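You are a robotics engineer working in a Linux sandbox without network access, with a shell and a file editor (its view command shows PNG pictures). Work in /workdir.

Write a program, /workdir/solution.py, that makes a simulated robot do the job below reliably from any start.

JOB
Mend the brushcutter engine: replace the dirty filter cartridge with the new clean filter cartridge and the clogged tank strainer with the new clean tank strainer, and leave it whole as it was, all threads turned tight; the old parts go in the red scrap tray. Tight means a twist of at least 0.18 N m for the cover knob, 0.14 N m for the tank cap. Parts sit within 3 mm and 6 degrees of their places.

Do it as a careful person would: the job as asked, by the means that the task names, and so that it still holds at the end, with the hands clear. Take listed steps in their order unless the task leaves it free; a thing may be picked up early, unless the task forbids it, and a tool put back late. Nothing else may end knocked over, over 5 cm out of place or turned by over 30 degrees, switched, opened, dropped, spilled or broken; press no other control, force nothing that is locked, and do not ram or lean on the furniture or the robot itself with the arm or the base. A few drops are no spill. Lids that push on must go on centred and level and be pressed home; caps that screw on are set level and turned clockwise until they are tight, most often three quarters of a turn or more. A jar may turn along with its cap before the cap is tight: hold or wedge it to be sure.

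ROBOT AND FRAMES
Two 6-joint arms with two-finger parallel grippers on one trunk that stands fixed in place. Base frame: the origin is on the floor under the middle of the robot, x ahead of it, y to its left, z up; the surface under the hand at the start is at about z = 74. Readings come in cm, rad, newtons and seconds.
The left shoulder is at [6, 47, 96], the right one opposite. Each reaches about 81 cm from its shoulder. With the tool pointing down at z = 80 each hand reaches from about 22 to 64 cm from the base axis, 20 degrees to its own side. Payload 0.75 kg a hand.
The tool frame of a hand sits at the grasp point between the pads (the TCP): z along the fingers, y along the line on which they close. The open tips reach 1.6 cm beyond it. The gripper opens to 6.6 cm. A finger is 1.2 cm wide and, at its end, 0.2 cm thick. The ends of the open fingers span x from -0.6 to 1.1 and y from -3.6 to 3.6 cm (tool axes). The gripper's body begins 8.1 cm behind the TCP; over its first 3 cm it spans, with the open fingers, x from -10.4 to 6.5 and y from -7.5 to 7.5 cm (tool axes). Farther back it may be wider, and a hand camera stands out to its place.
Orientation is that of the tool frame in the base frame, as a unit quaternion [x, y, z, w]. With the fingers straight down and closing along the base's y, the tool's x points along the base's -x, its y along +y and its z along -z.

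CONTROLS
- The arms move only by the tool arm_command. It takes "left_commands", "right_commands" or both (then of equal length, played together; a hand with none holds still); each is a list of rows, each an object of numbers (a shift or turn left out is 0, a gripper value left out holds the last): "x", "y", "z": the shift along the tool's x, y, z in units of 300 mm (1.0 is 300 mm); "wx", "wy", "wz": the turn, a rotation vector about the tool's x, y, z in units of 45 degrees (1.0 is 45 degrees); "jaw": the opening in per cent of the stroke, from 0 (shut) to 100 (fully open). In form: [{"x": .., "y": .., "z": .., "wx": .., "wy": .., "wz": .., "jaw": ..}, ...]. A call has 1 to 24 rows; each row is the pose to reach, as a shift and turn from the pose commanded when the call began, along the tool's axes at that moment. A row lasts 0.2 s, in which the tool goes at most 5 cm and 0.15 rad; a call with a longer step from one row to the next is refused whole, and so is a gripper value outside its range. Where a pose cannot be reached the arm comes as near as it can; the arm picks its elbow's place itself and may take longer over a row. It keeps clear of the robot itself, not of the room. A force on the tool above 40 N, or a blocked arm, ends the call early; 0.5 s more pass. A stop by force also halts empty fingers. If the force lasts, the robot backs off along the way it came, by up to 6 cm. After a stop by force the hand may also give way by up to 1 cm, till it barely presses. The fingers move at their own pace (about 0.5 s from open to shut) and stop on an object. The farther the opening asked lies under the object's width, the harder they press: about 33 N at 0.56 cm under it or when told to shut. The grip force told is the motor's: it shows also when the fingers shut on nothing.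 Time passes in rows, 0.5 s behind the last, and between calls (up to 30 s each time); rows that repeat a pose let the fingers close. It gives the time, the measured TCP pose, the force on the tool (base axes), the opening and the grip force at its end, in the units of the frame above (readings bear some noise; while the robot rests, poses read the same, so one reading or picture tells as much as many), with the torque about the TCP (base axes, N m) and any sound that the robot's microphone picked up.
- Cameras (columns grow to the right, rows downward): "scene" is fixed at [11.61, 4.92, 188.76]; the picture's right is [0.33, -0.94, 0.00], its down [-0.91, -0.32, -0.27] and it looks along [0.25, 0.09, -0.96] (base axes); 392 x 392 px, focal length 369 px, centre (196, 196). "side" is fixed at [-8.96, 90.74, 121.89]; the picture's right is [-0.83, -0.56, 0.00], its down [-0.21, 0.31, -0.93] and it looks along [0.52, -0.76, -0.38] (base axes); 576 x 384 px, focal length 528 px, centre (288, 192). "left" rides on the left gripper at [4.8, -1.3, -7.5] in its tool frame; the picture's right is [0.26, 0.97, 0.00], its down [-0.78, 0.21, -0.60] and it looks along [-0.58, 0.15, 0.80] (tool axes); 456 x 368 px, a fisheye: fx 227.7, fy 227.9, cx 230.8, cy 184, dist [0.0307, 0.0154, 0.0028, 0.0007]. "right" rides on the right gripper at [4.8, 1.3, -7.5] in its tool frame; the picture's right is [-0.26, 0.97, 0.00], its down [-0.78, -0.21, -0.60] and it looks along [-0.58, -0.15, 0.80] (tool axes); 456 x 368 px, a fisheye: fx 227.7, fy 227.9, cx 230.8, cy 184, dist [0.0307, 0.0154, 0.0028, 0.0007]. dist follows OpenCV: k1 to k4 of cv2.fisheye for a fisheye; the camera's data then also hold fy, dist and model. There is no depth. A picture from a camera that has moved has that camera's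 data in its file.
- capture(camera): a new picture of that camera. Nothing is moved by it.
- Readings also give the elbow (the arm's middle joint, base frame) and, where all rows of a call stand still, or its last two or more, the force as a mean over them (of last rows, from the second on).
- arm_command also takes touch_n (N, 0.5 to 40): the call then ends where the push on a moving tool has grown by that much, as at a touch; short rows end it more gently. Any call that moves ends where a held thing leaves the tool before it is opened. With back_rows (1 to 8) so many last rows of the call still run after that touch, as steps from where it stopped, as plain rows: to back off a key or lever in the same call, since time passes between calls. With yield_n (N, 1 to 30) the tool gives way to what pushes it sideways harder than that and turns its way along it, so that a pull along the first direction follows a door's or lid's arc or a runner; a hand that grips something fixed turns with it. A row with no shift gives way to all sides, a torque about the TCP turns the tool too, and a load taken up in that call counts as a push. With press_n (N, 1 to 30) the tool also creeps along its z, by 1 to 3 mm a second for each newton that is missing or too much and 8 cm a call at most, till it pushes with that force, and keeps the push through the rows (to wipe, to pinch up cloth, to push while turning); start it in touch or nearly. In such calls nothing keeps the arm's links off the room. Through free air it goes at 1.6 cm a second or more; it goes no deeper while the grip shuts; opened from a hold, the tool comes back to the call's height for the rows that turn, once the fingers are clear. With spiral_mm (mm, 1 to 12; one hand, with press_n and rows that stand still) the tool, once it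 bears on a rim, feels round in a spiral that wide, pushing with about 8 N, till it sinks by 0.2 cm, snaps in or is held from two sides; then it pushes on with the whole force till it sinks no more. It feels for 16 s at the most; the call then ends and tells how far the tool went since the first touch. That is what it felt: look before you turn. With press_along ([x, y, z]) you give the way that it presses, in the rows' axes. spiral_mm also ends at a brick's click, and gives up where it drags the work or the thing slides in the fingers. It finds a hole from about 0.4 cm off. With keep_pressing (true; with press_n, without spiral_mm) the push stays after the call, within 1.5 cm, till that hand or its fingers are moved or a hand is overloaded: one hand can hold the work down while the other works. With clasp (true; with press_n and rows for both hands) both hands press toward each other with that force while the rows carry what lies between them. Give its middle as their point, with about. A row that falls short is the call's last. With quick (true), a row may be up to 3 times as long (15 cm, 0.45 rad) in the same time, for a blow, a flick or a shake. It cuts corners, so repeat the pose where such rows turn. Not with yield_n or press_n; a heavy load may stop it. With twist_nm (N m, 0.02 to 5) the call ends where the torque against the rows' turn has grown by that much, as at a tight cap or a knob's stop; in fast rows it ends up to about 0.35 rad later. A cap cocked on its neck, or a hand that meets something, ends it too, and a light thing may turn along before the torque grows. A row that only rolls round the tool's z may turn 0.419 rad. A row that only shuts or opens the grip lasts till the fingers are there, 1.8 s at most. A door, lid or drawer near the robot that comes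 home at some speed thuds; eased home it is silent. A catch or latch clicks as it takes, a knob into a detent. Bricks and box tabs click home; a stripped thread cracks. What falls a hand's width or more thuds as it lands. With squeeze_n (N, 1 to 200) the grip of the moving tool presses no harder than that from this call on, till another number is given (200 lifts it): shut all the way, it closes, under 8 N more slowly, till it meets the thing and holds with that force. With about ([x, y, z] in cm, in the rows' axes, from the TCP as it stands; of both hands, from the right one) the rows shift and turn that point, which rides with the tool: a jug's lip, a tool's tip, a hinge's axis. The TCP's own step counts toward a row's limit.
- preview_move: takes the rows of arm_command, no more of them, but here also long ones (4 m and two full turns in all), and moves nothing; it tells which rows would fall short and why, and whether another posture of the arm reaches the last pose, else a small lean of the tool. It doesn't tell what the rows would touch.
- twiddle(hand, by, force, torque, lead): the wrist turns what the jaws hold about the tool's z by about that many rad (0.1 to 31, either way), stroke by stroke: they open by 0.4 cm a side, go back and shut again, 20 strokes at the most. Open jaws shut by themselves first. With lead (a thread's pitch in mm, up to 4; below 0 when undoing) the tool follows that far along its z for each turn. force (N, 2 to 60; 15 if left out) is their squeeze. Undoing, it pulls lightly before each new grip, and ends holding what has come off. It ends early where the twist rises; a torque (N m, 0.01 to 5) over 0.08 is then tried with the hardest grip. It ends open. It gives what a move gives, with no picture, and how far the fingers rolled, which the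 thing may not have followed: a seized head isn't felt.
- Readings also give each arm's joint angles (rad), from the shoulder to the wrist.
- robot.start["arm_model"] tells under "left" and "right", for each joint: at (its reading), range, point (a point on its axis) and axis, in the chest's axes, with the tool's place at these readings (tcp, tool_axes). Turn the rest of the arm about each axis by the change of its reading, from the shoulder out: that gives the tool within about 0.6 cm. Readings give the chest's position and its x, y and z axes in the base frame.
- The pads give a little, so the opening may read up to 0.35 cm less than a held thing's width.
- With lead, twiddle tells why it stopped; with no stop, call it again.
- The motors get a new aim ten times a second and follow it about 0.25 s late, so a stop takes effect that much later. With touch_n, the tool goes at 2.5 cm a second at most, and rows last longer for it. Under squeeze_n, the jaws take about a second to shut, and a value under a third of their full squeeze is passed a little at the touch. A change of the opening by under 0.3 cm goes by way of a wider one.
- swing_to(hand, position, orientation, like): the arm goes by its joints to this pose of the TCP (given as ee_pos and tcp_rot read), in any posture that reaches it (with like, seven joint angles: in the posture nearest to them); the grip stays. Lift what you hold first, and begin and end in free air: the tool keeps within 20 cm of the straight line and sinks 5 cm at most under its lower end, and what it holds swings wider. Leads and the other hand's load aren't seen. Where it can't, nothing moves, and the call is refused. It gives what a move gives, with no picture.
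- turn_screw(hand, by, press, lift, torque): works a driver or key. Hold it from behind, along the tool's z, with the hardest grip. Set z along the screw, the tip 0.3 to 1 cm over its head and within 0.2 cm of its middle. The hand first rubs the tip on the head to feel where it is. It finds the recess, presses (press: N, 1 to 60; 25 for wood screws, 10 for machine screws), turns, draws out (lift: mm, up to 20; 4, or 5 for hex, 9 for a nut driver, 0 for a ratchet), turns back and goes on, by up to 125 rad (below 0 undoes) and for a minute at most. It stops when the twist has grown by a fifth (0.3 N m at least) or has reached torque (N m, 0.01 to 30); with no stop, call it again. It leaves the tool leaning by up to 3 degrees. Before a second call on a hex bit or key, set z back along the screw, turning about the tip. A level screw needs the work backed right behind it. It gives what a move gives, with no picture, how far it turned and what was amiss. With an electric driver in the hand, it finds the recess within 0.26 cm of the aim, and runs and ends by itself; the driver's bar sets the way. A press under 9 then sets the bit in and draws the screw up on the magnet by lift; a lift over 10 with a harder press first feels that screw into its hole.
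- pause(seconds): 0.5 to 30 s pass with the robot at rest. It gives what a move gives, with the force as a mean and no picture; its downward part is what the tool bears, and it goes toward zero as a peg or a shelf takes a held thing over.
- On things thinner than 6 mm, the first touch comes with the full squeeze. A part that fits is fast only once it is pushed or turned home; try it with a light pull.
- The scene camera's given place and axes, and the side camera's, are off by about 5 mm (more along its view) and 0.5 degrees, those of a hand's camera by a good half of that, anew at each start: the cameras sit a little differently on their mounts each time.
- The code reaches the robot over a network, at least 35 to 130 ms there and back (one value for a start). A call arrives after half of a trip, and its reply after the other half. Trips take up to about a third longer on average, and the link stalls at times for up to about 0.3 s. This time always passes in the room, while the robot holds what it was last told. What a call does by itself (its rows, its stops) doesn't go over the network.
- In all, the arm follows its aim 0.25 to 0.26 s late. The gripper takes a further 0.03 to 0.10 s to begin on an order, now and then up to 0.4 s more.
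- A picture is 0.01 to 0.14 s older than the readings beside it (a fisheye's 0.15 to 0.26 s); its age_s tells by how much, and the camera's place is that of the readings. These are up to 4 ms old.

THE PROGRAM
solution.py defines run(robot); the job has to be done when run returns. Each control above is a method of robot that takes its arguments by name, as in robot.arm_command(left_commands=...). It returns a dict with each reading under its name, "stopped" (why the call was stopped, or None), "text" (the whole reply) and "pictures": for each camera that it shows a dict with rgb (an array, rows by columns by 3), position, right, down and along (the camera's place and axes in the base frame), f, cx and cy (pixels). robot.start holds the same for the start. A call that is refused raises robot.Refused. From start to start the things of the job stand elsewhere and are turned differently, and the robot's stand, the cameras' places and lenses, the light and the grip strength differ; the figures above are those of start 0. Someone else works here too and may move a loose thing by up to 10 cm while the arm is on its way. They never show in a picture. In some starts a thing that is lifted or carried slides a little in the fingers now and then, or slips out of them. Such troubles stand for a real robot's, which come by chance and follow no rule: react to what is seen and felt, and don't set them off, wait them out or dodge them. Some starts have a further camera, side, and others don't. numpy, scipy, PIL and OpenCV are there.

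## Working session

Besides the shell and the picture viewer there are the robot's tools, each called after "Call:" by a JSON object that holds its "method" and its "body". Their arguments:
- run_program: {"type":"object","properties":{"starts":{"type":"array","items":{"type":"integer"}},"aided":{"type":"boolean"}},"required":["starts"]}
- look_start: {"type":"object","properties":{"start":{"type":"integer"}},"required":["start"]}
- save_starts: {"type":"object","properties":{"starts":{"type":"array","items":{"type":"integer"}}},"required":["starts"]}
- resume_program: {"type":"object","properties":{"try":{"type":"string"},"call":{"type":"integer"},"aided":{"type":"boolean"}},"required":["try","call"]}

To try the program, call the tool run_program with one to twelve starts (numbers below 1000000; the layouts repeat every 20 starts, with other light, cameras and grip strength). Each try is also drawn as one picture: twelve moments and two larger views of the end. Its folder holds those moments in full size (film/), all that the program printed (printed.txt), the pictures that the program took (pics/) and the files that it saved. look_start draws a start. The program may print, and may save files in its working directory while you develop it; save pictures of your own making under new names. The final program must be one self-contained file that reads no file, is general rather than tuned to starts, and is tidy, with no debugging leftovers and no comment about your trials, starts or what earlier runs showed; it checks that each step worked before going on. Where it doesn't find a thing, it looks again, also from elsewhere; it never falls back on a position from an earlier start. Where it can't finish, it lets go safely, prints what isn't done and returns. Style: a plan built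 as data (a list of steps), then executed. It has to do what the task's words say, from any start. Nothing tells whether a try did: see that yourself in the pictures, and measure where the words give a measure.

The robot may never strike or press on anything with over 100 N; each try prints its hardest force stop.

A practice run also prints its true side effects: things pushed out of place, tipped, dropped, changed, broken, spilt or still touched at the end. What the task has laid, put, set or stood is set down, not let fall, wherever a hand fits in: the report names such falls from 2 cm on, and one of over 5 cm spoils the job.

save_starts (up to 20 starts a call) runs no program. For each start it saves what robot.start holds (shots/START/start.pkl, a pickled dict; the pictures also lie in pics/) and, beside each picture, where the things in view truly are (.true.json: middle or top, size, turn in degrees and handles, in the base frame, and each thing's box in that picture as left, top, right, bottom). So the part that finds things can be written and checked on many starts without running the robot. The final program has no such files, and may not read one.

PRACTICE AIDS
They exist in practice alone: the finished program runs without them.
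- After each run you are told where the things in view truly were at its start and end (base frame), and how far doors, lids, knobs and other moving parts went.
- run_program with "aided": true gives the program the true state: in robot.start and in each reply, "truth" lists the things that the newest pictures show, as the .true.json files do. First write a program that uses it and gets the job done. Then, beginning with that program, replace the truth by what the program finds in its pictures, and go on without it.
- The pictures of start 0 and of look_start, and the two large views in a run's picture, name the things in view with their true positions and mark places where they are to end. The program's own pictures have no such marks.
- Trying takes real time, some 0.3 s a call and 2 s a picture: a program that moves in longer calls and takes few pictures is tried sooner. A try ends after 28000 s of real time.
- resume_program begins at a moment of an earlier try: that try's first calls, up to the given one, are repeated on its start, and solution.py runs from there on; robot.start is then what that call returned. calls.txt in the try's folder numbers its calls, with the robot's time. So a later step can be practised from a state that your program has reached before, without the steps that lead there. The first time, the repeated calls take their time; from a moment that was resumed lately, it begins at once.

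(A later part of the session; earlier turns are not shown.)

```bash
cd /workdir && cat src/20_arm.py src/30_calib.py
```

```text
# ---------------------------------------------------------------- arms

class Chain:
    """The nominal kinematics of an arm's six moving joints."""

    MOVING = [0, 1, 3, 4, 5, 6]

    def __init__(self, model, chest):
        self.at = np.array(model["at"])[self.MOVING]
        self.range = np.array(model["range"])[self.MOVING]
        self.points = chest.outer(model["point"])[self.MOVING]
        self.axes = unit(np.array(model["axis"])[self.MOVING] @ chest.R.T)
        self.tool = chest * Pose(model["tcp"], orthonormal(model["tool_axes"]).T)

    def frames(self, joints):
        """The tool's pose, and a point on and the direction of each joint's axis."""
        moved, points, axes = Pose(), [], []
        for point, axis, R in zip(self.points, self.axes, turn(self.axes * (joints - self.at)[:, None])):
            points.append(moved.outer(point))
            axes.append(moved.R @ axis)
            moved = moved * Pose(point - R @ point, R)
        return moved * self.tool, np.array(points), np.array(axes)

    def pose(self, joints):
        return self.frames(joints)[0]

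    def jacobian(self, joints):
        pose, points, axes = self.frames(joints)
        return pose, np.vstack([np.cross(axes, pose.p - points).T, axes.T])

    def solve(self, goal, joints):
        joints = np.array(joints, float)
        for _ in range(40):
            pose, J = self.jacobian(joints)
            error = pose.error_to(goal)
            if abs(error).max() < 1e-5:
                break
            step = np.linalg.solve(J.T @ J + 1e-5 * np.eye(6), J.T @ error)
            joints += step / max(1.0, abs(step).max() / 0.3)
        return joints

    def slack(self, joints):
        """How far a command must lead each joint: for its sag, and either way for its friction."""
        pose, points, axes = self.frames(joints)
        centres = np.array([points[1:3].mean(0), (points[2] + points[4]) / 2, points[4] + 9 * pose.R[:, 2]])
        moments = np.cross(centres[None] - points[:, None], -np.outer(LINK_WEIGHTS, UP) / 100)
        load = np.array([moments[j, first:].sum(0) @ axes[j] for j, first in enumerate((0, 0, 1, 2, 2, 2))])
        return SAG[0] + SAG[1] * load, FRICTION[0] + FRICTION[1] * abs(load)


class Arm:
    """One arm: its calibration, its readings and moves that allow for sag and friction."""

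    def __init__(self, robot, side):
        self.robot, self.side, start = robot, side, robot.start
        self.chain = Chain(start["arm_model"][side], Pose(start["chest position"], orthonormal(start["chest axes"]).T))
        self.shoulder = self.chain.points[1]
        self.hand_length = length(self.chain.tool.p - self.chain.points[4])
        self.told_mount = self.chain.tool.inverse() * Picture(start["pictures"][side]).told
        self.seen_mount = self.told_mount
        self.calibrate(np.zeros(len(ERROR_SPREAD)))
        self.read(start)
        self.play = np.zeros(6)
        self.command, self.meant = self.command_for(self.joints), self.joints

    def calibrate(self, errors):
        """Errors: six joint offsets, the camera's turn and shift, the arm base's turn and shift."""
        self.errors = errors
        self.mount = Pose(errors[9:12], turn(errors[6:9])) * self.seen_mount
        self.base = Pose().turned(errors[12:15], self.shoulder).shifted(errors[15:18])

    def camera_jacobian(self, joints):
        """The camera's turn and shift for a change in each of the errors."""
        tool, points, axes = self.chain.frames(joints + self.errors[:6])
        eye, none, one = tool.outer(self.mount.p), np.zeros((3, 3)), np.eye(3)
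        return np.block([[axes.T, tool.R, none, one, none],
                         [np.cross(axes, eye - points).T, skew(tool.p - eye) @ tool.R, tool.R, skew(self.shoulder - eye), one]])

    def pose_at(self, joints):
        return self.base * self.chain.pose(joints + self.errors[:6])

    @property
    def pose(self):
        return self.pose_at(self.joints)

    def joints_for(self, pose, near):
        return self.chain.solve(self.base.inverse() * pose, near + self.errors[:6]) - self.errors[:6]

    def stretch(self, pose):
        """The distance from the shoulder to the wrist."""
        return length(pose.p - self.hand_length * pose.R[:, 2] - self.base.outer(self.shoulder))

    def aimed(self, point, lean=0.0, swivel=0.0):
        """Tool axes that point down, lean away from the shoulder and are then swivelled about the vertical."""
        return turn((bearing(point - self.shoulder) + swivel) * UP) @ turn([0, -lean, 0]) @ FINGERS_DOWN

    def swivel(self, pose):
        return wrap(bearing(pose.R[:, 1]) - np.pi / 2 - bearing(pose.p - self.shoulder))

    def in_reach(self, pose):
        """The pose, leant away from the shoulder as far as it takes to be reached with ease."""
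        across = unit(np.cross(pose.p - self.shoulder, UP))
        leant = [pose.turned(angle * DEG * across, pose.p) for angle in range(0, 50, 2)]
        return next((pose for pose in leant if self.stretch(pose) < EASY_REACH), leant[-1])

    def reaches(self, *path):
        """Whether the arm takes the poses with its wrist bent, well inside its reach and its joints' ranges."""
        if max(map(self.stretch, path)) > REACH:
            return False
        hand = self.chain.axes[0, 2]
        joints = np.array([hand * bearing(path[0].p - self.shoulder), 0.5, 1.4, 0, 1.2, -hand * self.swivel(path[0])])
        for pose in path:
            joints = self.joints_for(pose, joints)
            if joints[4] < WRIST_BEND or ((self.chain.range - joints[:, None]) * (-1, 1)).min() < 0.08:
                return False
        return True

    def read(self, reply):
        def value(name):
            return np.array(reply[f"{self.side}_{name}"], float)

        joints = value("joint angles")[Chain.MOVING]
        pose, J = self.chain.jacobian(joints)
        self.joints = joints + J[:3].T @ np.linalg.solve(J[:3] @ J[:3].T + 100 * np.eye(3), value("ee_pos") - pose.p)
        self.opening, self.grip_force = float(value("grip_width")), float(value("finger_force"))
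        self.force, self.torque = value("contact_force"), value("torque")

    def steady(self):
        """Wait till the arm has stopped creeping."""
        for _ in range(4):
            before = self.pose.p
            self.read(self.robot.pause(seconds=0.6))
            if length(self.pose.p - before) < 0.025:
                return

    def look(self):
        self.steady()
        return Picture(self.robot.capture(camera=self.side)["pictures"][self.side], self)

    def command_for(self, joints):
        sag, friction = self.chain.slack(joints)
        return self.chain.pose(joints + sag + friction * self.play)

    def send(self, commands, jaw=None, **options):
        """Play commanded poses as one call."""
        rows = []
        for command in commands:
            step = self.command.inverse() * command
            values = np.r_[step.p / 30, turn_vector(step.R) / (np.pi / 4)]
            rows.append(dict(zip(("x", "y", "z", "wx", "wy", "wz"), values.tolist())))
            if jaw is not None:
                rows[-1]["jaw"] = float(np.clip(100 * jaw / STROKE, 0, 100))
        reply = self.robot.arm_command(**{self.side + "_commands": rows}, **options)
        self.read(reply)
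        self.command = self.chain.pose(self.joints) if reply["stopped"] else commands[-1]
        if reply["stopped"]:
            raise (Resisted if "torque" in reply["stopped"] else Failed)(reply["stopped"])

    def follow(self, path, onward=False, rest=0, **options):
        """Lead the tool through poses, one to a row; onward: from where the last path was meant to end."""
        joints, last, commands = self.meant if onward else self.joints, self.command, []
        limit = np.array([4.8, 0.145]) * (3 if options.get("quick") else 1)
        for pose in path:
            before, joints = joints, self.joints_for(pose, joints)
            self.play = np.clip(self.play + (joints - before) / (0.08 * DEG), -1, 1)
            command = self.command_for(joints)
            parts = int(max(length(last.error_to(command).reshape(2, 3)) / limit)) + 1
            commands += [last.toward(command, (k + 1) / parts) for k in range(parts)]
            last = command
        self.meant = joints
        commands += [last] * rest
        for chunk in np.array_split(np.array(commands), -(-len(commands) // 24)):
            self.send(list(chunk), **options)

    def line(self, start, *goals, step=3.5, swing=0.12):
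        """Poses on the straight lines from the start through the goals."""
        path = []
        for start, goal in pairwise((start, *goals)):
            spin = UP * np.diff([bearing(pose.p - self.shoulder) + self.swivel(pose) for pose in (start, goal)])
            unspun = goal.turned(-spin, goal.p)
            shift, tip = length(start.error_to(unspun).reshape(2, 3))
            parts = int(max(shift / step, np.hypot(tip, spin[2]) / swing)) + 1
            for share in np.arange(1, parts + 1) / parts:
                pose = start.toward(unspun, share)
                path.append(pose.turned(share * spin, pose.p))
        return path

    def move(self, *goals, step=3.5, swing=0.12, rest=1):
        """Move through free air, and learn from the result where the command stands."""
        self.follow(self.line(self.pose, *goals, step=step, swing=swing), rest=rest, quick=swing > 0.14)
        expected = self.command_for(self.joints)
        self.command = Pose(self.command.toward(expected, 0.7).p, self.command.toward(expected, 0.3).R)

    def approach(self, goal, back, within):
        """Come to the goal in stages from one side, so that the joints' friction always acts the same way."""
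        for _ in range(3):
            for share in (1, 0.4, 0):
                self.move(goal.shifted(share * back), step=1, rest=2)
            if length((goal.p - self.pose.p) * (1, 1, 0.5)) < within:
                return

    def guide(self, path, **options):
        """Follow a path that begins where the tool is, with the load that it bears now."""
        self.command = self.command_for(self.joints)
        self.follow(path, **options)

    def lift(self, by):
        """Pull straight up; tells whether the tool came freely."""
        self.guide(self.line(self.pose, self.pose.raised(by), step=0.5), rest=1)
        return self.force[2] > -FAST_PULL

    def lower(self, most):
        """Go straight down till the tool bears on something; tells whether it does."""
        start, touch = self.pose, np.clip(self.force[2], 1.5, 3.5) + TOUCH_PUSH
        self.command, self.meant = self.command_for(self.joints), self.joints
        for depth in np.arange(0.35, most + 0.35, 0.35):
            self.follow([start.raised(-depth)], onward=True)
            if self.force[2] > touch:
                return True
        return False

    def rub(self, radius):
        """Go once round a small level circle, bearing down as before."""
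        angles = np.linspace(0, 2 * np.pi, 14)
        self.guide([self.pose.shifted([radius * np.cos(a), radius * np.sin(a), -0.04 * a]) for a in angles])

    def jaws(self, opening, force=SQUEEZE):
        self.send([self.command], jaw=opening, squeeze_n=force)

    def twist_about(self, point):
        """The torque on the tool (N m) about the vertical through the point, anticlockwise."""
        return self.torque[2] + np.cross(self.pose.p - point, self.force)[2] / 100


# ---------------------------------------------------------------- self-calibration

def features(picture):
    """SIFT features of the picture as a camera looking straight down would see it."""
    half, focal = 330, 200.0
    grid = np.indices((2 * half + 1,) * 2).transpose(1, 2, 0)
    pixels = picture.lens(np.dstack([(grid - half) / focal, -np.ones(grid.shape[:2])]) @ picture.pose.R)
    grey = cv2.cvtColor(picture.sample(picture.rgb, pixels), cv2.COLOR_RGB2GRAY)
    clear = picture.sample(cv2.erode(picture.clear, np.ones((15, 15))), pixels) > 0.99
    points, codes = cv2.SIFT_create(contrastThreshold=0.006).detectAndCompute(grey, clear.astype(np.uint8))
    keep = [k for k, point in enumerate(points) if point.size < 9]
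    places = np.array([points[k].pt[::-1] for k in keep]).reshape(-1, 2) - 0.25
    flat = (places - half) / focal
    return SimpleNamespace(flat=flat, rays=unit(np.c_[flat, -np.ones(len(flat))]) @ picture.pose.R,
                           codes=codes[keep] if keep else [], angles=np.array([points[k].angle for k in keep]))


def matches(a, b):
    """Pairs of features that look alike and agree with one motion of the camera."""
    if min(len(a.codes), len(b.codes)) < 12:
        return []
    pairs = np.array([(m.queryIdx, m.trainIdx) for m, other in cv2.BFMatcher().knnMatch(a.codes, b.codes, 2)
                      if m.distance < 0.75 * other.distance
                      and abs(wrap(a.angles[m.queryIdx] - b.angles[m.trainIdx], 360)) < 25])
    if len(pairs) < 12:
        return []
    _, good = cv2.findEssentialMat(a.flat[pairs[:, 0]], b.flat[pairs[:, 1]], np.eye(3), cv2.RANSAC, 0.999, 0.0035)
    return pairs[good.ravel() > 0] if good is not None and good.sum() >= 10 else []


def tracks(pictures):
    """Sightings of the same spots from several places: picture numbers, spot numbers and rays."""
    found = [features(picture) for picture in pictures]
    first = np.cumsum([0] + [len(f.flat) for f in found])
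    links = np.array([(first[i] + m, first[j] + n) for i in range(len(found)) for j in range(i)
                      for m, n in matches(found[i], found[j])]).reshape(-1, 2)
    _, label = connected_components(coo_matrix((np.ones(len(links)), links.T), (first[-1],) * 2), directed=False)
    view = np.repeat(np.arange(len(found)), np.diff(first))
    eyes = np.array([picture.pose.p for picture in pictures])
    keep = np.zeros(len(label), bool)
    for spot in np.flatnonzero(np.bincount(label) >= 2):
        views = view[label == spot]
        keep[label == spot] = len(set(views)) == len(views) and np.ptp(eyes[views], axis=0).max() > 3
    return view[keep], np.unique(label[keep], return_inverse=True)[1], np.vstack([f.rays for f in found])[keep]


def find_mount(arm, pictures):
    """Find where the camera sits on the hand from the open fingers, which stay sharp in the mean of its pictures."""
    edges = [pair for sign in (-1, 1) for pair in pairwise(FINGER_OUTLINE * (1, sign, 1))]
    points, next_points = (np.vstack([a + np.outer(np.linspace(0.12, 0.88, 16) + on, b - a) for a, b in edges]) for on in (0, 0.01))
    fingers = SimpleNamespace(points=points, next_points=next_points, visible=lambda eye: True)
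    mean = copy(pictures[0])
    mean.colour, mean.clear, mean.pose = np.mean([p.colour for p in pictures], 0), np.ones_like(mean.clear), arm.told_mount
    pose = fit(mean, fingers, Pose(), [1.0] * 3 + [0.8 * DEG] * 3, reaches=(16, 10, 6, 3, 1.5, 1))
    if pose.score < 0.7:
        raise Failed(f"the {arm.side} camera doesn't show its fingers")
    arm.seen_mount = pose.inverse() * arm.told_mount
    arm.calibrate(arm.errors)


def calibrate(arms, pictures):
    """Find both arms' errors by bundle adjustment, with the bench top as the level.

    Returns the spots that were seen and the remaining doubt about the hands' tilt (rad).
    """
    view, spot, rays = tracks(pictures)
    if len(view) < 100:
        return np.zeros((0, 3)), np.inf
    size, count = len(ERROR_SPREAD), spot.max() + 1
    prior = np.tile(ERROR_SPREAD ** -2.0, len(arms))

    def summed(values):
        total = np.zeros((count,) + values.shape[1:])
        np.add.at(total, spot, values)
        return total

    spots = None
    for step in range(50):
        poses = [p.arm.pose_at(p.joints) * p.arm.mount for p in pictures]
        eyes = np.array([pose.p for pose in poses])[view]
        seen = np.einsum("nij,nj->ni", np.array([pose.R for pose in poses])[view], rays)
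        if spots is None:
            spots = summed(eyes + seen * ((BENCH + 3 - eyes[:, 2]) / seen[:, 2])[:, None]) / np.bincount(spot)[:, None]
        twists = np.zeros((len(pictures), 6, len(prior)))
        for twist, picture in zip(twists, pictures):
            first = arms.index(picture.arm) * size
            twist[:, first:first + size] = picture.arm.camera_jacobian(picture.joints)
        way = unit(spots[spot] - eyes)
        noise = max(0.4, 20 * 0.8 ** step) / pictures[0].focal[0]
        weight = 1 / np.hypot(noise, length(way - seen))[:, None, None]
        miss = (way - seen)[:, :, None] * weight
        by_spot = (np.eye(3) - way[:, :, None] * way[:, None]) / length(spots[spot] - eyes)[:, None, None] * weight
        by_error = np.concatenate([skew(seen) * weight, -by_spot], 2) @ twists[view]
        normal = summed(by_spot @ by_spot) + 0.01 * np.eye(3)
        pull, coupling = summed(by_spot @ miss), summed(by_spot @ by_error)
        doubt = np.sqrt(np.linalg.inv(normal)[:, 2, 2])
        if step >= 22:
            height = spots[:, 2] - BENCH
            free_height = height - np.linalg.solve(normal, pull)[:, 2, 0]
            band = np.hypot(max(0.1, 0.8 * 0.88 ** (step - 22)), doubt)
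            on_bench = np.exp(-0.5 * (free_height / band) ** 2) * (doubt < 0.4) / band ** 2
            normal[:, 2, 2] += on_bench
            pull[:, 2, 0] += on_bench * height
        inverse = np.linalg.inv(normal)
        errors = np.concatenate([arm.errors for arm in arms])
        reduced = (np.einsum("nki,nkj->ij", by_error, by_error) + np.diag(prior)
                   - np.einsum("nki,nkj->ij", coupling, inverse @ coupling))
        slope = (by_error * miss).sum((0, 1)) + prior * errors - (coupling * (inverse @ pull)).sum((0, 1))
        change = -np.linalg.solve(reduced, slope)
        spots -= np.clip((inverse @ (pull + coupling @ change[:, None]))[..., 0], -5, 5)
        for arm, own in zip(arms, (errors + change).reshape(-1, size)):
            arm.calibrate(own)
    for picture in pictures:
        picture.place()
    tilt = twists[:, :2] @ np.linalg.inv(reduced) @ twists[:, :2].transpose(0, 2, 1)
    sure = (summed(1.0 * (length(way - seen) < 2 * noise)) >= 3) & (doubt < 0.5)
    return spots[sure], np.sqrt(np.trace(tilt, axis1=1, axis2=2).max())
```

```bash
cd /workdir && cat src/40_vision.py src/50_scene.py
```

```text
# ---------------------------------------------------------------- finding things by their edges

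def hsv(colours):
    flat = np.float32(colours).reshape(-1, 1, 3) / 255
    return np.moveaxis(cv2.cvtColor(flat, cv2.COLOR_RGB2HSV).reshape(np.shape(colours)), -1, 0)


@dataclass
class Tint:
    """A range of colours: a hue and its tolerance in degrees, and limits of saturation and brightness."""

    hue: tuple = (0, 180)
    saturation: tuple = (0, 1)
    brightness: tuple = (0, 1)

    def fits(self, colours):
        hue, saturation, brightness = hsv(colours)
        return ((abs(wrap(hue - self.hue[0], 360)) <= self.hue[1]) & (saturation == np.clip(saturation, *self.saturation))
                & (brightness == np.clip(brightness, *self.brightness)))


class Shape:
    """The edges of a thing, with the origin in the middle of its top.

    rings: (radius, level) of the edges that show; face: a ring that shows the thing's colour;
    profile: the radius' factor by angle and level; yaws: the turns (degrees) that look different.
    """

    def __init__(self, rings, face, profile=lambda angle, level: 1, yaws=(0,)):
        self.rings, self.face, self.profile, self.yaws = np.array(rings, float), circle(*face), profile, yaws
        self.radius = self.rings[:, 0].max()
        ring, angle = np.array([(k, a) for k, (radius, _) in enumerate(rings)
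                                for a in np.linspace(0, 2 * np.pi, int(12 + 24 * radius), endpoint=False)]).T
        radius, level = self.rings[ring.astype(int)].T
        self.points, self.next_points = self.outline(radius, level, angle), self.outline(radius, level, angle + 0.01)

    def outline(self, radius, level, angle):
        radius = radius * self.profile(angle, level)
        return np.c_[radius * np.cos(angle), radius * np.sin(angle), level + 0 * angle]

    def visible(self, eye):
        """Which edge points the thing itself doesn't hide from an eye in its own frame."""
        seen = np.ones(len(self.points), bool)
        for radius, level in self.rings:
            share = (level - self.points[:, 2]) / (eye[2] - self.points[:, 2])
            x, y, _ = (self.points + share[:, None] * (eye - self.points)).T
            seen &= (share <= 0) | (np.hypot(x, y) > radius * self.profile(np.arctan2(y, x), level))
        return seen


def edge_profiles(picture, shape, pose, steps):
    """The shape's edge points in view, their normals in the picture, and the strength of the edges at steps along these."""
    pixels = picture.pixels(pose.outer(shape.points))
    along = unit(picture.pixels(pose.outer(shape.next_points)) - pixels)[:, None]
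    across = along[..., ::-1] * (1, -1)
    lines = pixels[:, None] + steps[:, None] * across
    colours = np.array([[picture.sample(picture.colour, lines + side * across + k * along) for k in (-1, 0, 1)]
                        for side in (-0.7, 0.7)])
    contrast, slant = length((colours[1] - colours[0]).mean(0)), length((colours[:, 2] - colours[:, 0]).mean(0))
    peaks = (contrast == cv2.dilate(contrast, np.ones((1, 5)))) & (contrast > 4 + 1.5 * slant)
    peaks[:, [0, -1]] = False
    overexposed = colours.mean((0, 1, -1)).min(1) > 235
    seen = shape.visible(pose.inner(picture.pose.p)) & (picture.sample(picture.clear, pixels) > 0.99) & ~overexposed
    return shape.points[seen], across[seen, 0], (peaks * np.sqrt(contrast))[seen]


def fit(picture, shape, guess, spread, reaches):
    """Fit the shape's edges to the picture; spread: the doubt about the guess in x, y, z and about x, y, z.

    The pose comes with a score, the share of the edges in view that are there.
    """
    def moved(change):
        return guess.turned(change[3:], guess.p).shifted(change[:3])

    def offsets(change):
        return (picture.pixels(moved(change).outer(points)) * across).sum(1)

    change, prior = np.zeros(6), np.array(spread, float) ** -2
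    for reach in reaches:
        steps = np.arange(-2 * reach, 2 * reach + 0.01, 0.25)
        points, across, strength = edge_profiles(picture, shape, moved(change), steps)
        slopes = (np.array([offsets(change + step) for step in 1e-4 * np.eye(6)]) - offsets(change)).T / 1e-4
        apart = np.tile(steps, (len(points), 1))
        for noise in np.geomspace(0.8, 0.4, 6) * reach:
            share = strength * np.exp(-0.5 * (apart / noise) ** 2)
            share /= share.sum(1, keepdims=True) + 2
            step = np.linalg.solve(slopes.T * share.sum(1) @ slopes + np.diag(prior),
                                   slopes.T @ (share * apart).sum(1) - prior * change)
            change, apart = change + step, apart - (slopes @ step)[:, None]
    pose = moved(change)
    pose.score = (strength * (abs(apart) < 0.6)).any(1).sum() / max(len(points), 0.35 * len(shape.points))
    return pose


def level_grid(centre, span, cell):
    steps = np.arange(-span, span + cell / 2, cell)
    return centre + np.stack(np.meshgrid(steps, steps, [0], indexing="ij"), -1)[:, :, 0]


def likely_poses(picture, shape, guess, span, cells, count):
    """Poses level with the guess and within span of it at which the picture's edges run like the shape's."""
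    cell, eye, half = shape.radius / cells, picture.pose.p, 2 * cells
    centre = guess.outer(shape.rings[0, 1] * UP)
    grid = level_grid(centre, span + 1.5 * shape.radius, cell)
    colour, clear = picture.colours(grid)
    down, right = np.gradient(cv2.GaussianBlur(colour, (0, 0), 0.8), axis=(0, 1))
    edges = ((down + 1j * right) ** 2).sum(2)
    edges *= clear / (abs(edges) + 20)
    poses = [guess * Pose(R=turn(yaw * DEG * UP)) for yaw in shape.yaws]
    scores = []
    for pose in poses:
        rays = pose.outer([shape.points, shape.next_points])[:, shape.visible(pose.inner(eye))] - eye
        first, second = (eye - centre + rays * (centre - eye)[2] / rays[..., 2:])[..., :2] / cell + half
        template = np.zeros((2 * half + 1,) * 2, complex)
        np.add.at(template, tuple(np.clip(first.round(), 0, 2 * half).astype(int).T), -(unit(second - first) @ (1, 1j)) ** 2)
        scores.append(sum(cv2.filter2D(part(edges), -1, part(template) / len(first), borderType=cv2.BORDER_CONSTANT)
                          for part in (np.real, np.imag)))
    score, best = np.max(scores, 0) * (length(grid - centre) <= span), np.argmax(scores, 0)
    peaks = np.argwhere((score == cv2.dilate(score, np.ones((5, 5)))) & (score > 0.1))
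    return [poses[best[at]].shifted(grid[at] - centre) for at in sorted(map(tuple, peaks), key=lambda at: -score[at])[:count]]


# ---------------------------------------------------------------- the things and the bench

@dataclass
class Thread:
    pitch: float
    length: float  # the angle from tight to free
    tight: float  # N m
    undone: float = 0.0


@dataclass(eq=False)
class Thing:
    """Something that the cameras can find; its pose is that of the middle of its top."""

    name: str
    place: str
    tint: Tint
    shape: Shape
    height: float
    seat: str = ""  # what it is stacked on in the engine
    level: float = 0.0  # how high its top is there over the bench
    rise: float = 0.0  # the lift that frees it from there
    mouth: float = 0.0  # the lift up to which it fits closely
    width: float = 0.0  # the fingers' opening when they hold it
    bite: float = 0.0  # how far down its side they reach
    thread: Thread = None
    pose: Pose = None

    def hull(self, pose):
        angles = np.linspace(0, TURN, 48, endpoint=False)
        return pose.outer(np.vstack([self.shape.outline(self.shape.radius, level, angles) for level in (0, -self.height)]))

    def best_fit(self, picture, guesses, tilt=0.003):
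        """The pose close to one of the guesses at which most of the thing's edges show, or None if too few do."""
        poses = [fit(picture, self.shape, close, (1, 1, 0.3, tilt, tilt, 0.2), reaches)
                 for guess in guesses for close in likely_poses(picture, self.shape, guess, 0.8, 24, 2)
                 for reaches in ((4, 2.5, 1.5, 1), (2, 1.5, 1))]
        return max((pose for pose in poses if pose.score > 0.4), key=lambda pose: pose.score, default=None)

    def seen_near(self, picture, guess):
        pose = self.best_fit(picture, [guess] + likely_poses(picture, self.shape, guess, 2.5, 12, 2))
        return pose if pose and abs(pose.p[2] - guess.p[2]) < 1.2 else None

    def search(self, pictures, level):
        """The pose at about this level at which most pictures show the thing's colour and edges, or None."""
        def coloured(pose):
            colours, seen = picture.colours(pose.outer(self.shape.face))
            return seen.any() and self.tint.fits(np.median(colours[seen], 0))

        poses = []
        for picture in pictures:
            rough = likely_poses(picture, self.shape, Pose([*picture.tool.p[:2], BENCH + level]), 28, 12, 30)
            pose = self.best_fit(picture, islice(filter(coloured, rough), 3))
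            poses += [pose] if pose and coloured(pose) else []
        groups = [[other for other in poses if length(other.p - pose.p) < 0.6 + 0.1 * self.shape.radius] for pose in poses]
        group = max(groups, key=lambda group: sum(pose.score for pose in group), default=[])
        if len(group) < 2:
            return None
        return Pose(np.median([pose.p for pose in group], 0), max(group, key=lambda pose: pose.score).R)

    def grasp(self, arm, top, lean, swivel):
        """The tool's pose with its pads on the thing's sides, when that stands with its top at this point."""
        R = arm.aimed(top, lean, swivel)
        return Pose(top + (0.7 * np.cos(lean) + 0.6 * abs(np.sin(lean)) - self.bite) * UP - R @ PINCH, R)


def all_things():
    red, grey, white = Tint((5, 12), (0.25, 1)), Tint(saturation=(0, 0.25)), Tint(saturation=(0, 0.18), brightness=(0.65, 1))
    cartridge = dict(shape=Shape([(2.7, 0), (0.97, 0), (2.7, -3.4)], (1.85, 0)), height=3.4,
                     seat="air box", level=13.5, rise=6.9, mouth=0.9, width=5.25, bite=1.9)
    strainer = dict(shape=Shape([(1.72, 0), (1.32, 0), (1.72, -1.3), (1.1, -4.2)], (1.53, 0)), height=4.2,
                    seat="tank neck", level=11.0, rise=3.0, mouth=3.0, width=3.36, bite=0.9)
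    star = Shape([(1.46, 0), (0.29, 0), (1.63, -1.4)], (0.85, 0), lambda a, z: 1 + 0.1 * np.cos(6 * a) * (z == 0), range(-30, 30, 10))
    oblong = Shape([(7.85, 0), (7.85, -3)], (5, -2.6), lambda a, z: 1 / np.maximum(abs(np.cos(a)), abs(np.sin(a)) * 8 / 9), range(-90, 90, 6))
    return [
        Thing("cover knob", ON_ENGINE, grey, star, 1.8, "air box",
              level=17.4, rise=1.4, mouth=1.4, width=3.15, bite=1.3, thread=Thread(0.1, 6 * TURN, 0.18)),
        Thing("filter cover", ON_ENGINE, red, Shape([(3.22, -1.65), (3.62, -2.05), (1.7, -0.03), (1.8, -1.55), (3.63, -6.05)], (2.7, -1.6)), 6.1,
              "air box", level=15.6, rise=7.5, mouth=3.4, width=3.42, bite=1.2),
        Thing("dirty cartridge", ON_ENGINE, Tint((20, 25), (0.08, 0.48), (0, 0.9)), **cartridge),
        Thing("clean cartridge", ON_BENCH, Tint((28, 14), (0.36, 1), (0.7, 1)), **cartridge),
        Thing("air box", ON_ENGINE, grey, Shape([(2.98, -0.15), (3.9, -0.9), (0.82, 0.9)], (2, 0)), 4, "air box", level=10.1),
        Thing("tank cap", ON_ENGINE, grey, Shape([(2.61, -0.25), (2.4, 0), (2.61, -2.9)], (1.5, 0)), 3.0, "tank neck",
              level=11.6, rise=2.4, mouth=2.4, width=5.02, bite=1.8, thread=Thread(0.4, 2 * TURN, 0.14)),
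        Thing("clogged strainer", ON_ENGINE, Tint((36, 15), (0.11, 0.7)), **strainer),
        Thing("clean strainer", ON_BENCH, white, **strainer),
        Thing("tank neck", ON_ENGINE, white, Shape([(1.3, 0)], (1.65, 0)), 1.7, "tank neck", level=9.7),
        Thing("scrap tray", ON_BENCH, red, oblong, 3.0),
    ]


class Scene:
    """Where the things are, where the bench is bare, and how high everything stands."""

    CELL = 0.5
    GRID = level_grid(np.array([45, 5, BENCH]), 60, CELL)
    # The engine in its own frame: the two seats, and blocks as (x range, y range, height).
    SEATS = {"air box": np.array([10, 0, 0]), "tank neck": np.array([-10.45, -1.55, 0])}
    BLOCKS = [((-15.5, 15.5), (-8.5, 8.5), 0.8), ((-14.8, -6), (-6.5, 6), 8), ((-3.5, 3.5), (-3.5, 3.5), 15.4),
              ((-1, 3.3), (-1, 3.3), 18.3), ((-3.5, 3), (4, 7.5), 14), ((-5, 7), (-9, -4), 11), ((3.5, 10), (-4, 4), 9.5)]
    STUD_HEIGHT, ENGINE_HEIGHT, TRAY_FLOOR = 17.0, 18.3, 0.4

    def __init__(self):
        self.things = {thing.name: thing for thing in all_things()}
        self.tray = self.things["scrap tray"]
        self.known = False
        self.clutter = np.zeros((0, 3))
        self.wood = self.bare = None

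    def stack(self, seat):
        """The seat and what is on it, from the bottom up."""
        return sorted((t for t in self.things.values() if t.seat == seat and t.place == ON_ENGINE), key=lambda t: t.level)

    def seated(self, part):
        """Where the part's top is when it sits in the engine."""
        return np.r_[self.stack(part.seat)[-1].pose.p[:2], BENCH + part.level]

    @property
    def engine(self):
        (a, b), (own_a, own_b) = (self.things[name].pose.p for name in self.SEATS), self.SEATS.values()
        R = turn((bearing(a - b) - bearing(own_a - own_b)) * UP)
        return Pose([*((a + b - R @ (own_a + own_b)) / 2)[:2], BENCH], R)

    def in_tray(self, point):
        return all(abs(self.tray.pose.inner(point)) < (7.5, 7.5, 4))

    def note(self, thing, pose):
        """Record where a thing was seen; what lies under it or in it is where that puts it."""
        for other in self.things.values():
            if thing is self.tray and other.place == IN_TRAY:
                other.pose = other.pose.shifted(pose.p - thing.pose.p)
            elif thing.place == other.place == ON_ENGINE and thing.seat == other.seat:
                other.pose = Pose([*pose.p[:2], BENCH + other.level])
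        thing.pose = pose

    def update(self, pictures):
        """Map the bench and find everything that lies open to view."""
        self.map_bench(pictures)
        tops = [self.stack(seat)[-1] for seat in self.SEATS]
        for thing in tops + [thing for thing in self.things.values() if thing.place == ON_BENCH]:
            pose = thing.search(pictures, thing.level if thing in tops else thing.height + self.TRAY_FLOOR / 2)
            if pose:
                self.note(thing, pose)
        missing = [thing.name for thing in self.things.values() if thing.pose is None]
        if missing:
            raise Failed("not found: " + ", ".join(missing))
        self.known = True
        for part in self.things.values():
            if part.place == LOST:
                self.trace(part, pictures)

    def trace(self, part, pictures):
        """Find a part that has left the fingers, on its seat or off it."""
        for level in (part.level, part.level + part.mouth / 2, part.level + part.mouth):
            pose = part.search(pictures, level)
            if pose and length((pose.p - self.seated(part))[:2]) < 1.5:
                part.place, part.pose = ON_ENGINE, pose
                return
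        pose = part.search(pictures, part.height + self.TRAY_FLOOR)
        if pose:
            part.place, part.pose = IN_TRAY if self.in_tray(pose.p) else ON_BENCH, pose

    def map_bench(self, pictures):
        """The bench is bare where most pictures show the colour that prevails at its level."""
        colours, seen = map(np.array, zip(*(picture.colours(self.GRID) for picture in pictures)))
        seen &= [length(self.GRID - picture.pose.p) < 2.2 * (picture.pose.p[2] - BENCH) for picture in pictures]
        hue, saturation, brightness = hsv(colours[seen])
        usual = abs(wrap(hue - np.bincount(hue[saturation > 0.15].astype(int)).argmax(), 360)) < 6
        hue, saturation, brightness = (np.median(values[usual]) for values in (hue, saturation, brightness))
        self.wood = Tint((hue, 12), (saturation - 0.22, saturation + 0.17), (0.5 * brightness, 1))
        self.bare = (self.wood.fits(colours) & seen).sum(0) > np.maximum(0.5 * seen.sum(0), 1)

    def note_clutter(self, spots):
        """Keep the clusters of surveyed spots that stand high and are no part of the engine."""
        spots = spots[(spots[:, 2] > BENCH + 5.5) & (abs(self.engine.inner(spots)[:, :2]) > (17, 11)).any(1)]
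        self.clutter = spots[(length(spots[:, None] - spots) < 6).sum(1) > 2]

    def cells(self, points):
        return np.clip(np.round((points - self.GRID[0, 0])[..., :2] / self.CELL), 0, len(self.GRID) - 1).astype(np.int32)

    def heights(self, margin, without=()):
        """A map of how high things stand, widened by a margin; a wide margin also shuns the clutter."""
        if not self.known:
            return np.full(self.GRID.shape[:2], BENCH + self.ENGINE_HEIGHT + margin)
        solids = [self.engine.outer(lattice(x, y, (top, top), step=40)) for x, y, top in self.BLOCKS]
        solids += [t.hull(t.pose) for t in self.things.values() if t.place not in (IN_HAND, LOST) and t not in without]
        if self.things["air box"] not in without:
            solids.append(circle(0.4, BENCH + self.STUD_HEIGHT) + self.things["air box"].pose.p * (1, 1, 0))
        if margin > 1:
            solids += [spot + circle(0.5, 10) for spot in self.clutter]
        ground = np.full(self.GRID.shape[:2], BENCH - margin, np.float32)
        for solid in sorted(solids, key=lambda solid: solid[:, 2].max()):
            cv2.fillConvexPoly(ground, cv2.convexHull(self.cells(solid)[:, ::-1].copy()), float(solid[:, 2].max()))
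        size = 2 * round(margin / self.CELL) + 1
        return cv2.dilate(ground, cv2.getStructuringElement(cv2.MORPH_ELLIPSE, (size, size))) + 0.8 * margin

    def above(self, ground, points):
        return (points[:, 2] > ground[tuple(self.cells(points).T)]).all()

    def free_spots(self, part):
        """Bare points of the bench with room for the part, and how much room there is to spare."""
        free = self.bare & (self.heights(0.5, [part]) < BENCH)
        room = (ndimage.distance_transform_edt(free) * self.CELL - part.shape.radius)[::4, ::4]
        return self.GRID[::4, ::4][room > 1.5], room[room > 1.5]
```

```bash
cd /workdir && cat src/60_route.py; cat dev/trace.py dev/devlog.py dev/ed.py
```

```text
# ---------------------------------------------------------------- choosing arms, grips and places

def hand_points():
    """Points on the open fingers, the gripper's body and the wrist, in the tool's frame."""
    sections = [((0, 1.1), (3.2, 3.6), 1.6), ((-0.7, 1.6), (3.2, 4.3), -1), ((-1.8, 2.4), (3.3, 5.2), -3.5), ((-2.6, 2.9), (3.3, 7), -5.5)]
    finger = np.vstack([lattice(x, y, (z, z), step=1) for x, y, z in sections])
    return np.vstack([finger, finger * (1, -1, 1), lattice((-10.4, 6.5), (-7.5, 7.5), (-11.1, -8.1), step=1.5),
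                      lattice((-6, 6), (-5, 5), (-25, -13), step=3)])


HAND = hand_points()
BACKED_OFF = Pose((0, 0, -4))


@dataclass
class Grip:
    """How a hand stands on a part; on a thread it can swing so far to either side of its swivel."""

    arm: Arm
    lean: float
    swivel: float
    swing: float
    cost: float


@dataclass(eq=False)
class Site:
    """A place at which a part is taken or put, by the point where its top is."""

    scene: Scene
    part: Thing
    place: str
    top: np.ndarray
    cost: float = 0.0
    grips: dict = field(default_factory=dict)

    def __post_init__(self):
        near = {ON_ENGINE: self.scene.stack(self.part.seat), IN_TRAY: [self.scene.tray]}.get(self.place, [])
        self.tight, self.wide = (self.scene.heights(margin, near + [self.part]) for margin in (0.5, 2))
        self.rise = self.part.rise if self.place == ON_ENGINE else 0
        self.thread = self.part.thread if self.place == ON_ENGINE else None

    def grip(self, arm, lean):
        """The best grip here with this arm and lean, or None."""
        if (arm, lean) not in self.grips:
            self.grips[arm, lean] = (self.turning_grip if self.thread else self.plain_grip)(arm, lean)
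        return self.grips[arm, lean]

    def stances(self, arm, lean):
        """Swivels at which the hand has room, each with its cost and the poses that the arm has to reach."""
        for swivel in np.arange(-140, 141, 10) * DEG:
            pose = self.part.grasp(arm, self.top, lean, swivel)
            stretch = arm.stretch(pose)
            if stretch < EASY_REACH and self.scene.above(self.tight, pose.outer(HAND)):
                cramped = not self.scene.above(self.wide, pose.outer(HAND))
                cost = 3 * abs(lean) + 0.5 * max(stretch - 55, 0) + abs(swivel) + 2 * cramped
                yield cost, swivel, (pose, pose * BACKED_OFF, pose.raised(self.rise + 1.5))

    def plain_grip(self, arm, lean):
        stances = sorted(self.stances(arm, lean), key=lambda stance: stance[0])
        return next((Grip(arm, lean, swivel, 0, cost) for cost, swivel, poses in stances if arm.reaches(*poses)), None)

    def turning_grip(self, arm, lean):
        swivels = np.array([swivel for _, swivel, poses in self.stances(arm, lean) if arm.reaches(*poses)])
        arc = max(np.split(swivels, np.flatnonzero(np.diff(swivels) > 11 * DEG) + 1), key=len)
        if len(arc) < 5:
            return None
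        return Grip(arm, lean, arc.mean(), np.ptp(arc) / 2, 8 * lean ** 2 + 0.2 * self.thread.length / np.ptp(arc))


class Router:
    """Finds out which hand carries a part, and by way of which spot on the bench if neither reaches both ends."""

    LEANS = np.radians([0, 10, 15, 20, 25, 30, 35, 40])

    def __init__(self, scene, arms):
        self.scene, self.arms = scene, arms

    def takes(self, part):
        """The grips with which the part can be taken where it is."""
        site = Site(self.scene, part, part.place, part.pose.p)
        return [grip for arm, lean in product(self.arms, self.LEANS) if (grip := site.grip(arm, lean))]

    def targets(self, part, place):
        if place == ON_ENGINE:
            return [Site(self.scene, part, place, self.scene.seated(part))]
        others = [thing.pose.p for thing in self.scene.things.values() if thing.place == IN_TRAY and thing is not part]
        points = self.scene.tray.pose.outer([(x, y, 0) for x in (-2.8, 2.8) for y in (-2.8, 2.8)])
        return [Site(self.scene, part, place, np.r_[point[:2], BENCH + Scene.TRAY_FLOOR + part.height])
                for point in points if all(length((point - other)[:2]) > 6.5 for other in others)]

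    def spots(self, part, arms):
        """Free sites on the bench for these arms, best first; the few that both arms reach are kept for handing over."""
        points, room = self.scene.free_spots(part)
        away = {arm: length((points - arm.shoulder)[:, :2]) for arm in self.arms}
        costs = 0.6 * np.maximum(5 - room, 0) + 0.04 * length(points - part.pose.p)
        costs += sum(0.25 * np.maximum(abs(away[arm] - 45) - 9, 0) for arm in arms)
        costs += sum(0.25 * np.maximum(72 - away[arm], 0) for arm in self.arms if arm not in arms)
        for k in np.argsort(costs)[:150]:
            yield Site(self.scene, part, ON_BENCH, points[k] + part.height * UP, costs[k])

    @staticmethod
    def leg(takes, sites):
        """The cheapest way to carry a part to one of the sites without a change of grip, or None."""
        legs = [SimpleNamespace(take=take, site=site, put=put, cost=take.cost + put.cost + site.cost)
                for take in takes for site in sites if (put := site.grip(take.arm, take.lean))]
        return min(legs, key=lambda leg: leg.cost, default=None)

    def first_leg(self, part, place, takes):
        arms = {min(takes, key=lambda take: take.cost).arm} if takes else set()
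        targets = [] if place == ON_BENCH else self.targets(part, place)
        ends = [grip for site, arm, lean in product(targets, self.arms, self.LEANS) if (grip := site.grip(arm, lean))]
        if not takes or (place != ON_BENCH and not ends):
            raise Failed(f"no hand can bring the {part.name} to its place")
        if ends:
            arms.add(min(ends, key=lambda end: end.cost).arm)

        def stopover(spot):
            leg = self.leg(takes, [spot])
            if leg and ends:
                onward = self.leg(ends, [spot])
                leg.cost += 2 + onward.cost if onward else np.inf
            return leg

        direct = self.leg(takes, targets)
        stopovers = (leg for leg in map(stopover, self.spots(part, arms)) if leg and leg.cost < np.inf)
        legs = [direct] if direct else list(islice(stopovers, 12))
        if not legs:
            raise Failed(f"there is no room for the {part.name} on the bench")
        return min(legs, key=lambda leg: leg.cost)



# ---- development tracing
_TN={'cover knob':'cover knob','tank cap':'tank cap','clean cartridge':'clean filter cartridge','dirty cartridge':'dirty filter cartridge','clean strainer':'clean tank strainer','clogged strainer':'clogged tank strainer','scrap tray':'red scrap tray','filter cover':'filter cover'}
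def _top(n):
    t=TRUTH.get(_TN.get(n))
    if t: return np.r_[t['centre'][:2],t['foot_top_z'][1]],t['tilt']
    e=TRUTH.get('brushcutter engine')
    if e and n in Scene.SEATS: return Pose([*e['centre'][:2],83.9],turn(e['yaw']*DEG*UP)).outer(Scene.SEATS[n]),e['tilt']
    return np.zeros(3),None
def _wrap(cls,name,after=None,before=None):
    f=getattr(cls,name)
    def g(*a,**k):
        if before: before(*a,**k)
        try: o=f(*a,**k)
        except Exception as e: log('   xx',name,type(e).__name__,str(e)[:90]); raise
        if after: after(o,*a,**k)
        return o
    setattr(cls,name,g)
def _surveyed(o,j,attempt):
    if 'nsurvey' not in KEEP: KEEP['nsurvey']=len(_LOG)-1; KEEP['bare']=j.scene.bare; KEEP['clutter']=j.scene.clutter; KEEP['things']={n:(t.pose.p,t.pose.R) for n,t in j.scene.things.items()}
    for n,t in j.scene.things.items(): log('  at',n,t.place,t.pose.p,'err',t.pose.p-_top(n)[0])
_cal=calibrate
def calibrate(arms,pics):
    o=_cal(arms,pics); KEEP['spots']=o[0]; log('calibrated',len(o[0]),o[1]/DEG)
    for a in arms: KEEP[a.side]=a.errors; KEEP[a.side+'_mount']=(a.seen_mount.p,a.seen_mount.R)
    return o
_wrap(Job,'survey',_surveyed)
_wrap(Job,'perform',before=lambda j,v,n: log('STEP',v,n,tr('brushcutter')))
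_wrap(Router,'first_leg',lambda l,r,part,*a: log(' leg',part.name,l.take.arm.side,'lean %.0f sw %.0f+-%.0f -> %.0f+-%.0f'%tuple(np.degrees([l.take.lean,l.take.swivel,l.take.swing,l.put.swivel,l.put.swing])),l.site.place,l.site.top))
_wrap(Job,'locate',lambda o,j,t,*a,**k: log('  saw',t.name,t.pose.p,'err',t.pose.p-_top(t.name)[0],'score',getattr(t.pose,'score',0.),'tilt',_top(t.name)[1]))
_wrap(Job,'measure_hold',lambda o,j,p: log('  hold',j.hold.top,'lean %.1f'%(j.hold.lean/DEG),'err',p.tool.outer(j.hold.top)-_top(j.hold.part.name)[0],'tilt %.1f'%((p.tool*j.hold.pose).tilt/DEG),_top(j.hold.part.name)[1],o))
_wrap(Arm,'approach',lambda o,a,g,*r,**k: log('  approach',g.p,'off',a.pose.p-g.p,'deg',np.degrees(g.error_to(a.pose)[3:]).round(1),'F',a.force))
_wrap(Arm,'lower',lambda o,a,*r,**k: log('  lower',o,a.pose.p,'F',a.force))
_wrap(Arm,'lift',lambda o,a,*r,**k: log('  lift',o,a.pose.p,'F',a.force))
_wrap(Arm,'rub',lambda o,a,*r,**k: log('  RUB',r,a.pose.p,'F',a.force))
_wrap(Job,'pinch',lambda o,j,a,part,*r,**k: log('  pinch',a.opening,a.grip_force,'top in tool',a.pose.inner(part.pose.p),'F',a.force))
_wrap(Job,'stroke',lambda o,j,a,part,ang,**k: log('  stroke %.0f undone %.0f'%(ang/DEG,part.thread.undone/DEG),'F',a.force,'tw',a.twist_about(part.pose.p),a.opening))
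_wrap(Job,'wrench',lambda o,j,part,g: log('  wrench',o,g.arm.twist_about(part.pose.p),g.arm.torque,g.arm.force,'swivel %.0f'%((g.arm.swivel(g.arm.pose)-g.swivel)/DEG)))
_wrap(Job,'set_down',before=lambda j,a,level,*r: log('  set down to',level))
_wrap(Job,'recover',before=lambda j: log('RECOVER'))

# ---- development harness
import pickle as _pk, time as _tm
np.set_printoptions(precision=2,suppress=True,linewidth=170)
_LOG=[]; TRUTH={}; _F=open('dev.txt','w'); NOW=[0,0]
def log(*a): print('[%d %.0fs]'%(len(_LOG)-1,NOW[0]),*[np.round(x,2) if isinstance(x,float) else x for x in a],file=_F,flush=True)
def tru(n):
    for k,t in TRUTH.items():
        if k.endswith(n) or k.startswith(n): return t
def T(n): return np.array(tru(n)['centre'],float)
def tr(n):
    t=tru(n); return (t['centre'],t['yaw'],t['tilt']) if t else None
class Spy:
    def __init__(s,r): s.r=r; s.start=r.start; s.Refused=r.Refused; s.note('start',{},r.start)
    def note(s,n,kw,o):
        _LOG.append((n,kw,o)); NOW[0]=o.get('t',NOW[0]); s.last=o
        for t in o.get('truth',[]): TRUTH[t['name']]=t
        extra={k:v for k,v in o.items() if v is not None and not k.startswith(('left','right','chest')) and k not in('text','truth','pictures','t','taken','arm_model')}
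        if extra: log('   !!',extra)
    def __getattr__(s,n):
        def f(**kw): o=getattr(s.r,n)(**kw); s.note(n,kw,o); return o
        return f
KEEP={}
_run=globals().get('run')
def run(robot):
    try: (globals().get('main') or _run)(Spy(robot))
    finally: _pk.dump(_LOG,open('log.pkl','wb')); _pk.dump(KEEP,open('keep.pkl','wb'))
def sub(f,a,b):
    import glob
    f,=glob.glob('/workdir/src/%s*'%f); s=open(f).read(); assert s.count(a)==1,(f,a,s.count(a)); open(f,'w').write(s.replace(a,b))
def span(f,a,z,b):
    import glob
    f,=glob.glob('/workdir/src/%s*'%f); s=open(f).read(); assert s.count(a)==1,(f,a,s.count(a)); i=s.index(a); j=s.index(z,i+1) if z else len(s); open(f,'w').write(s[:i]+b+s[j:])
```

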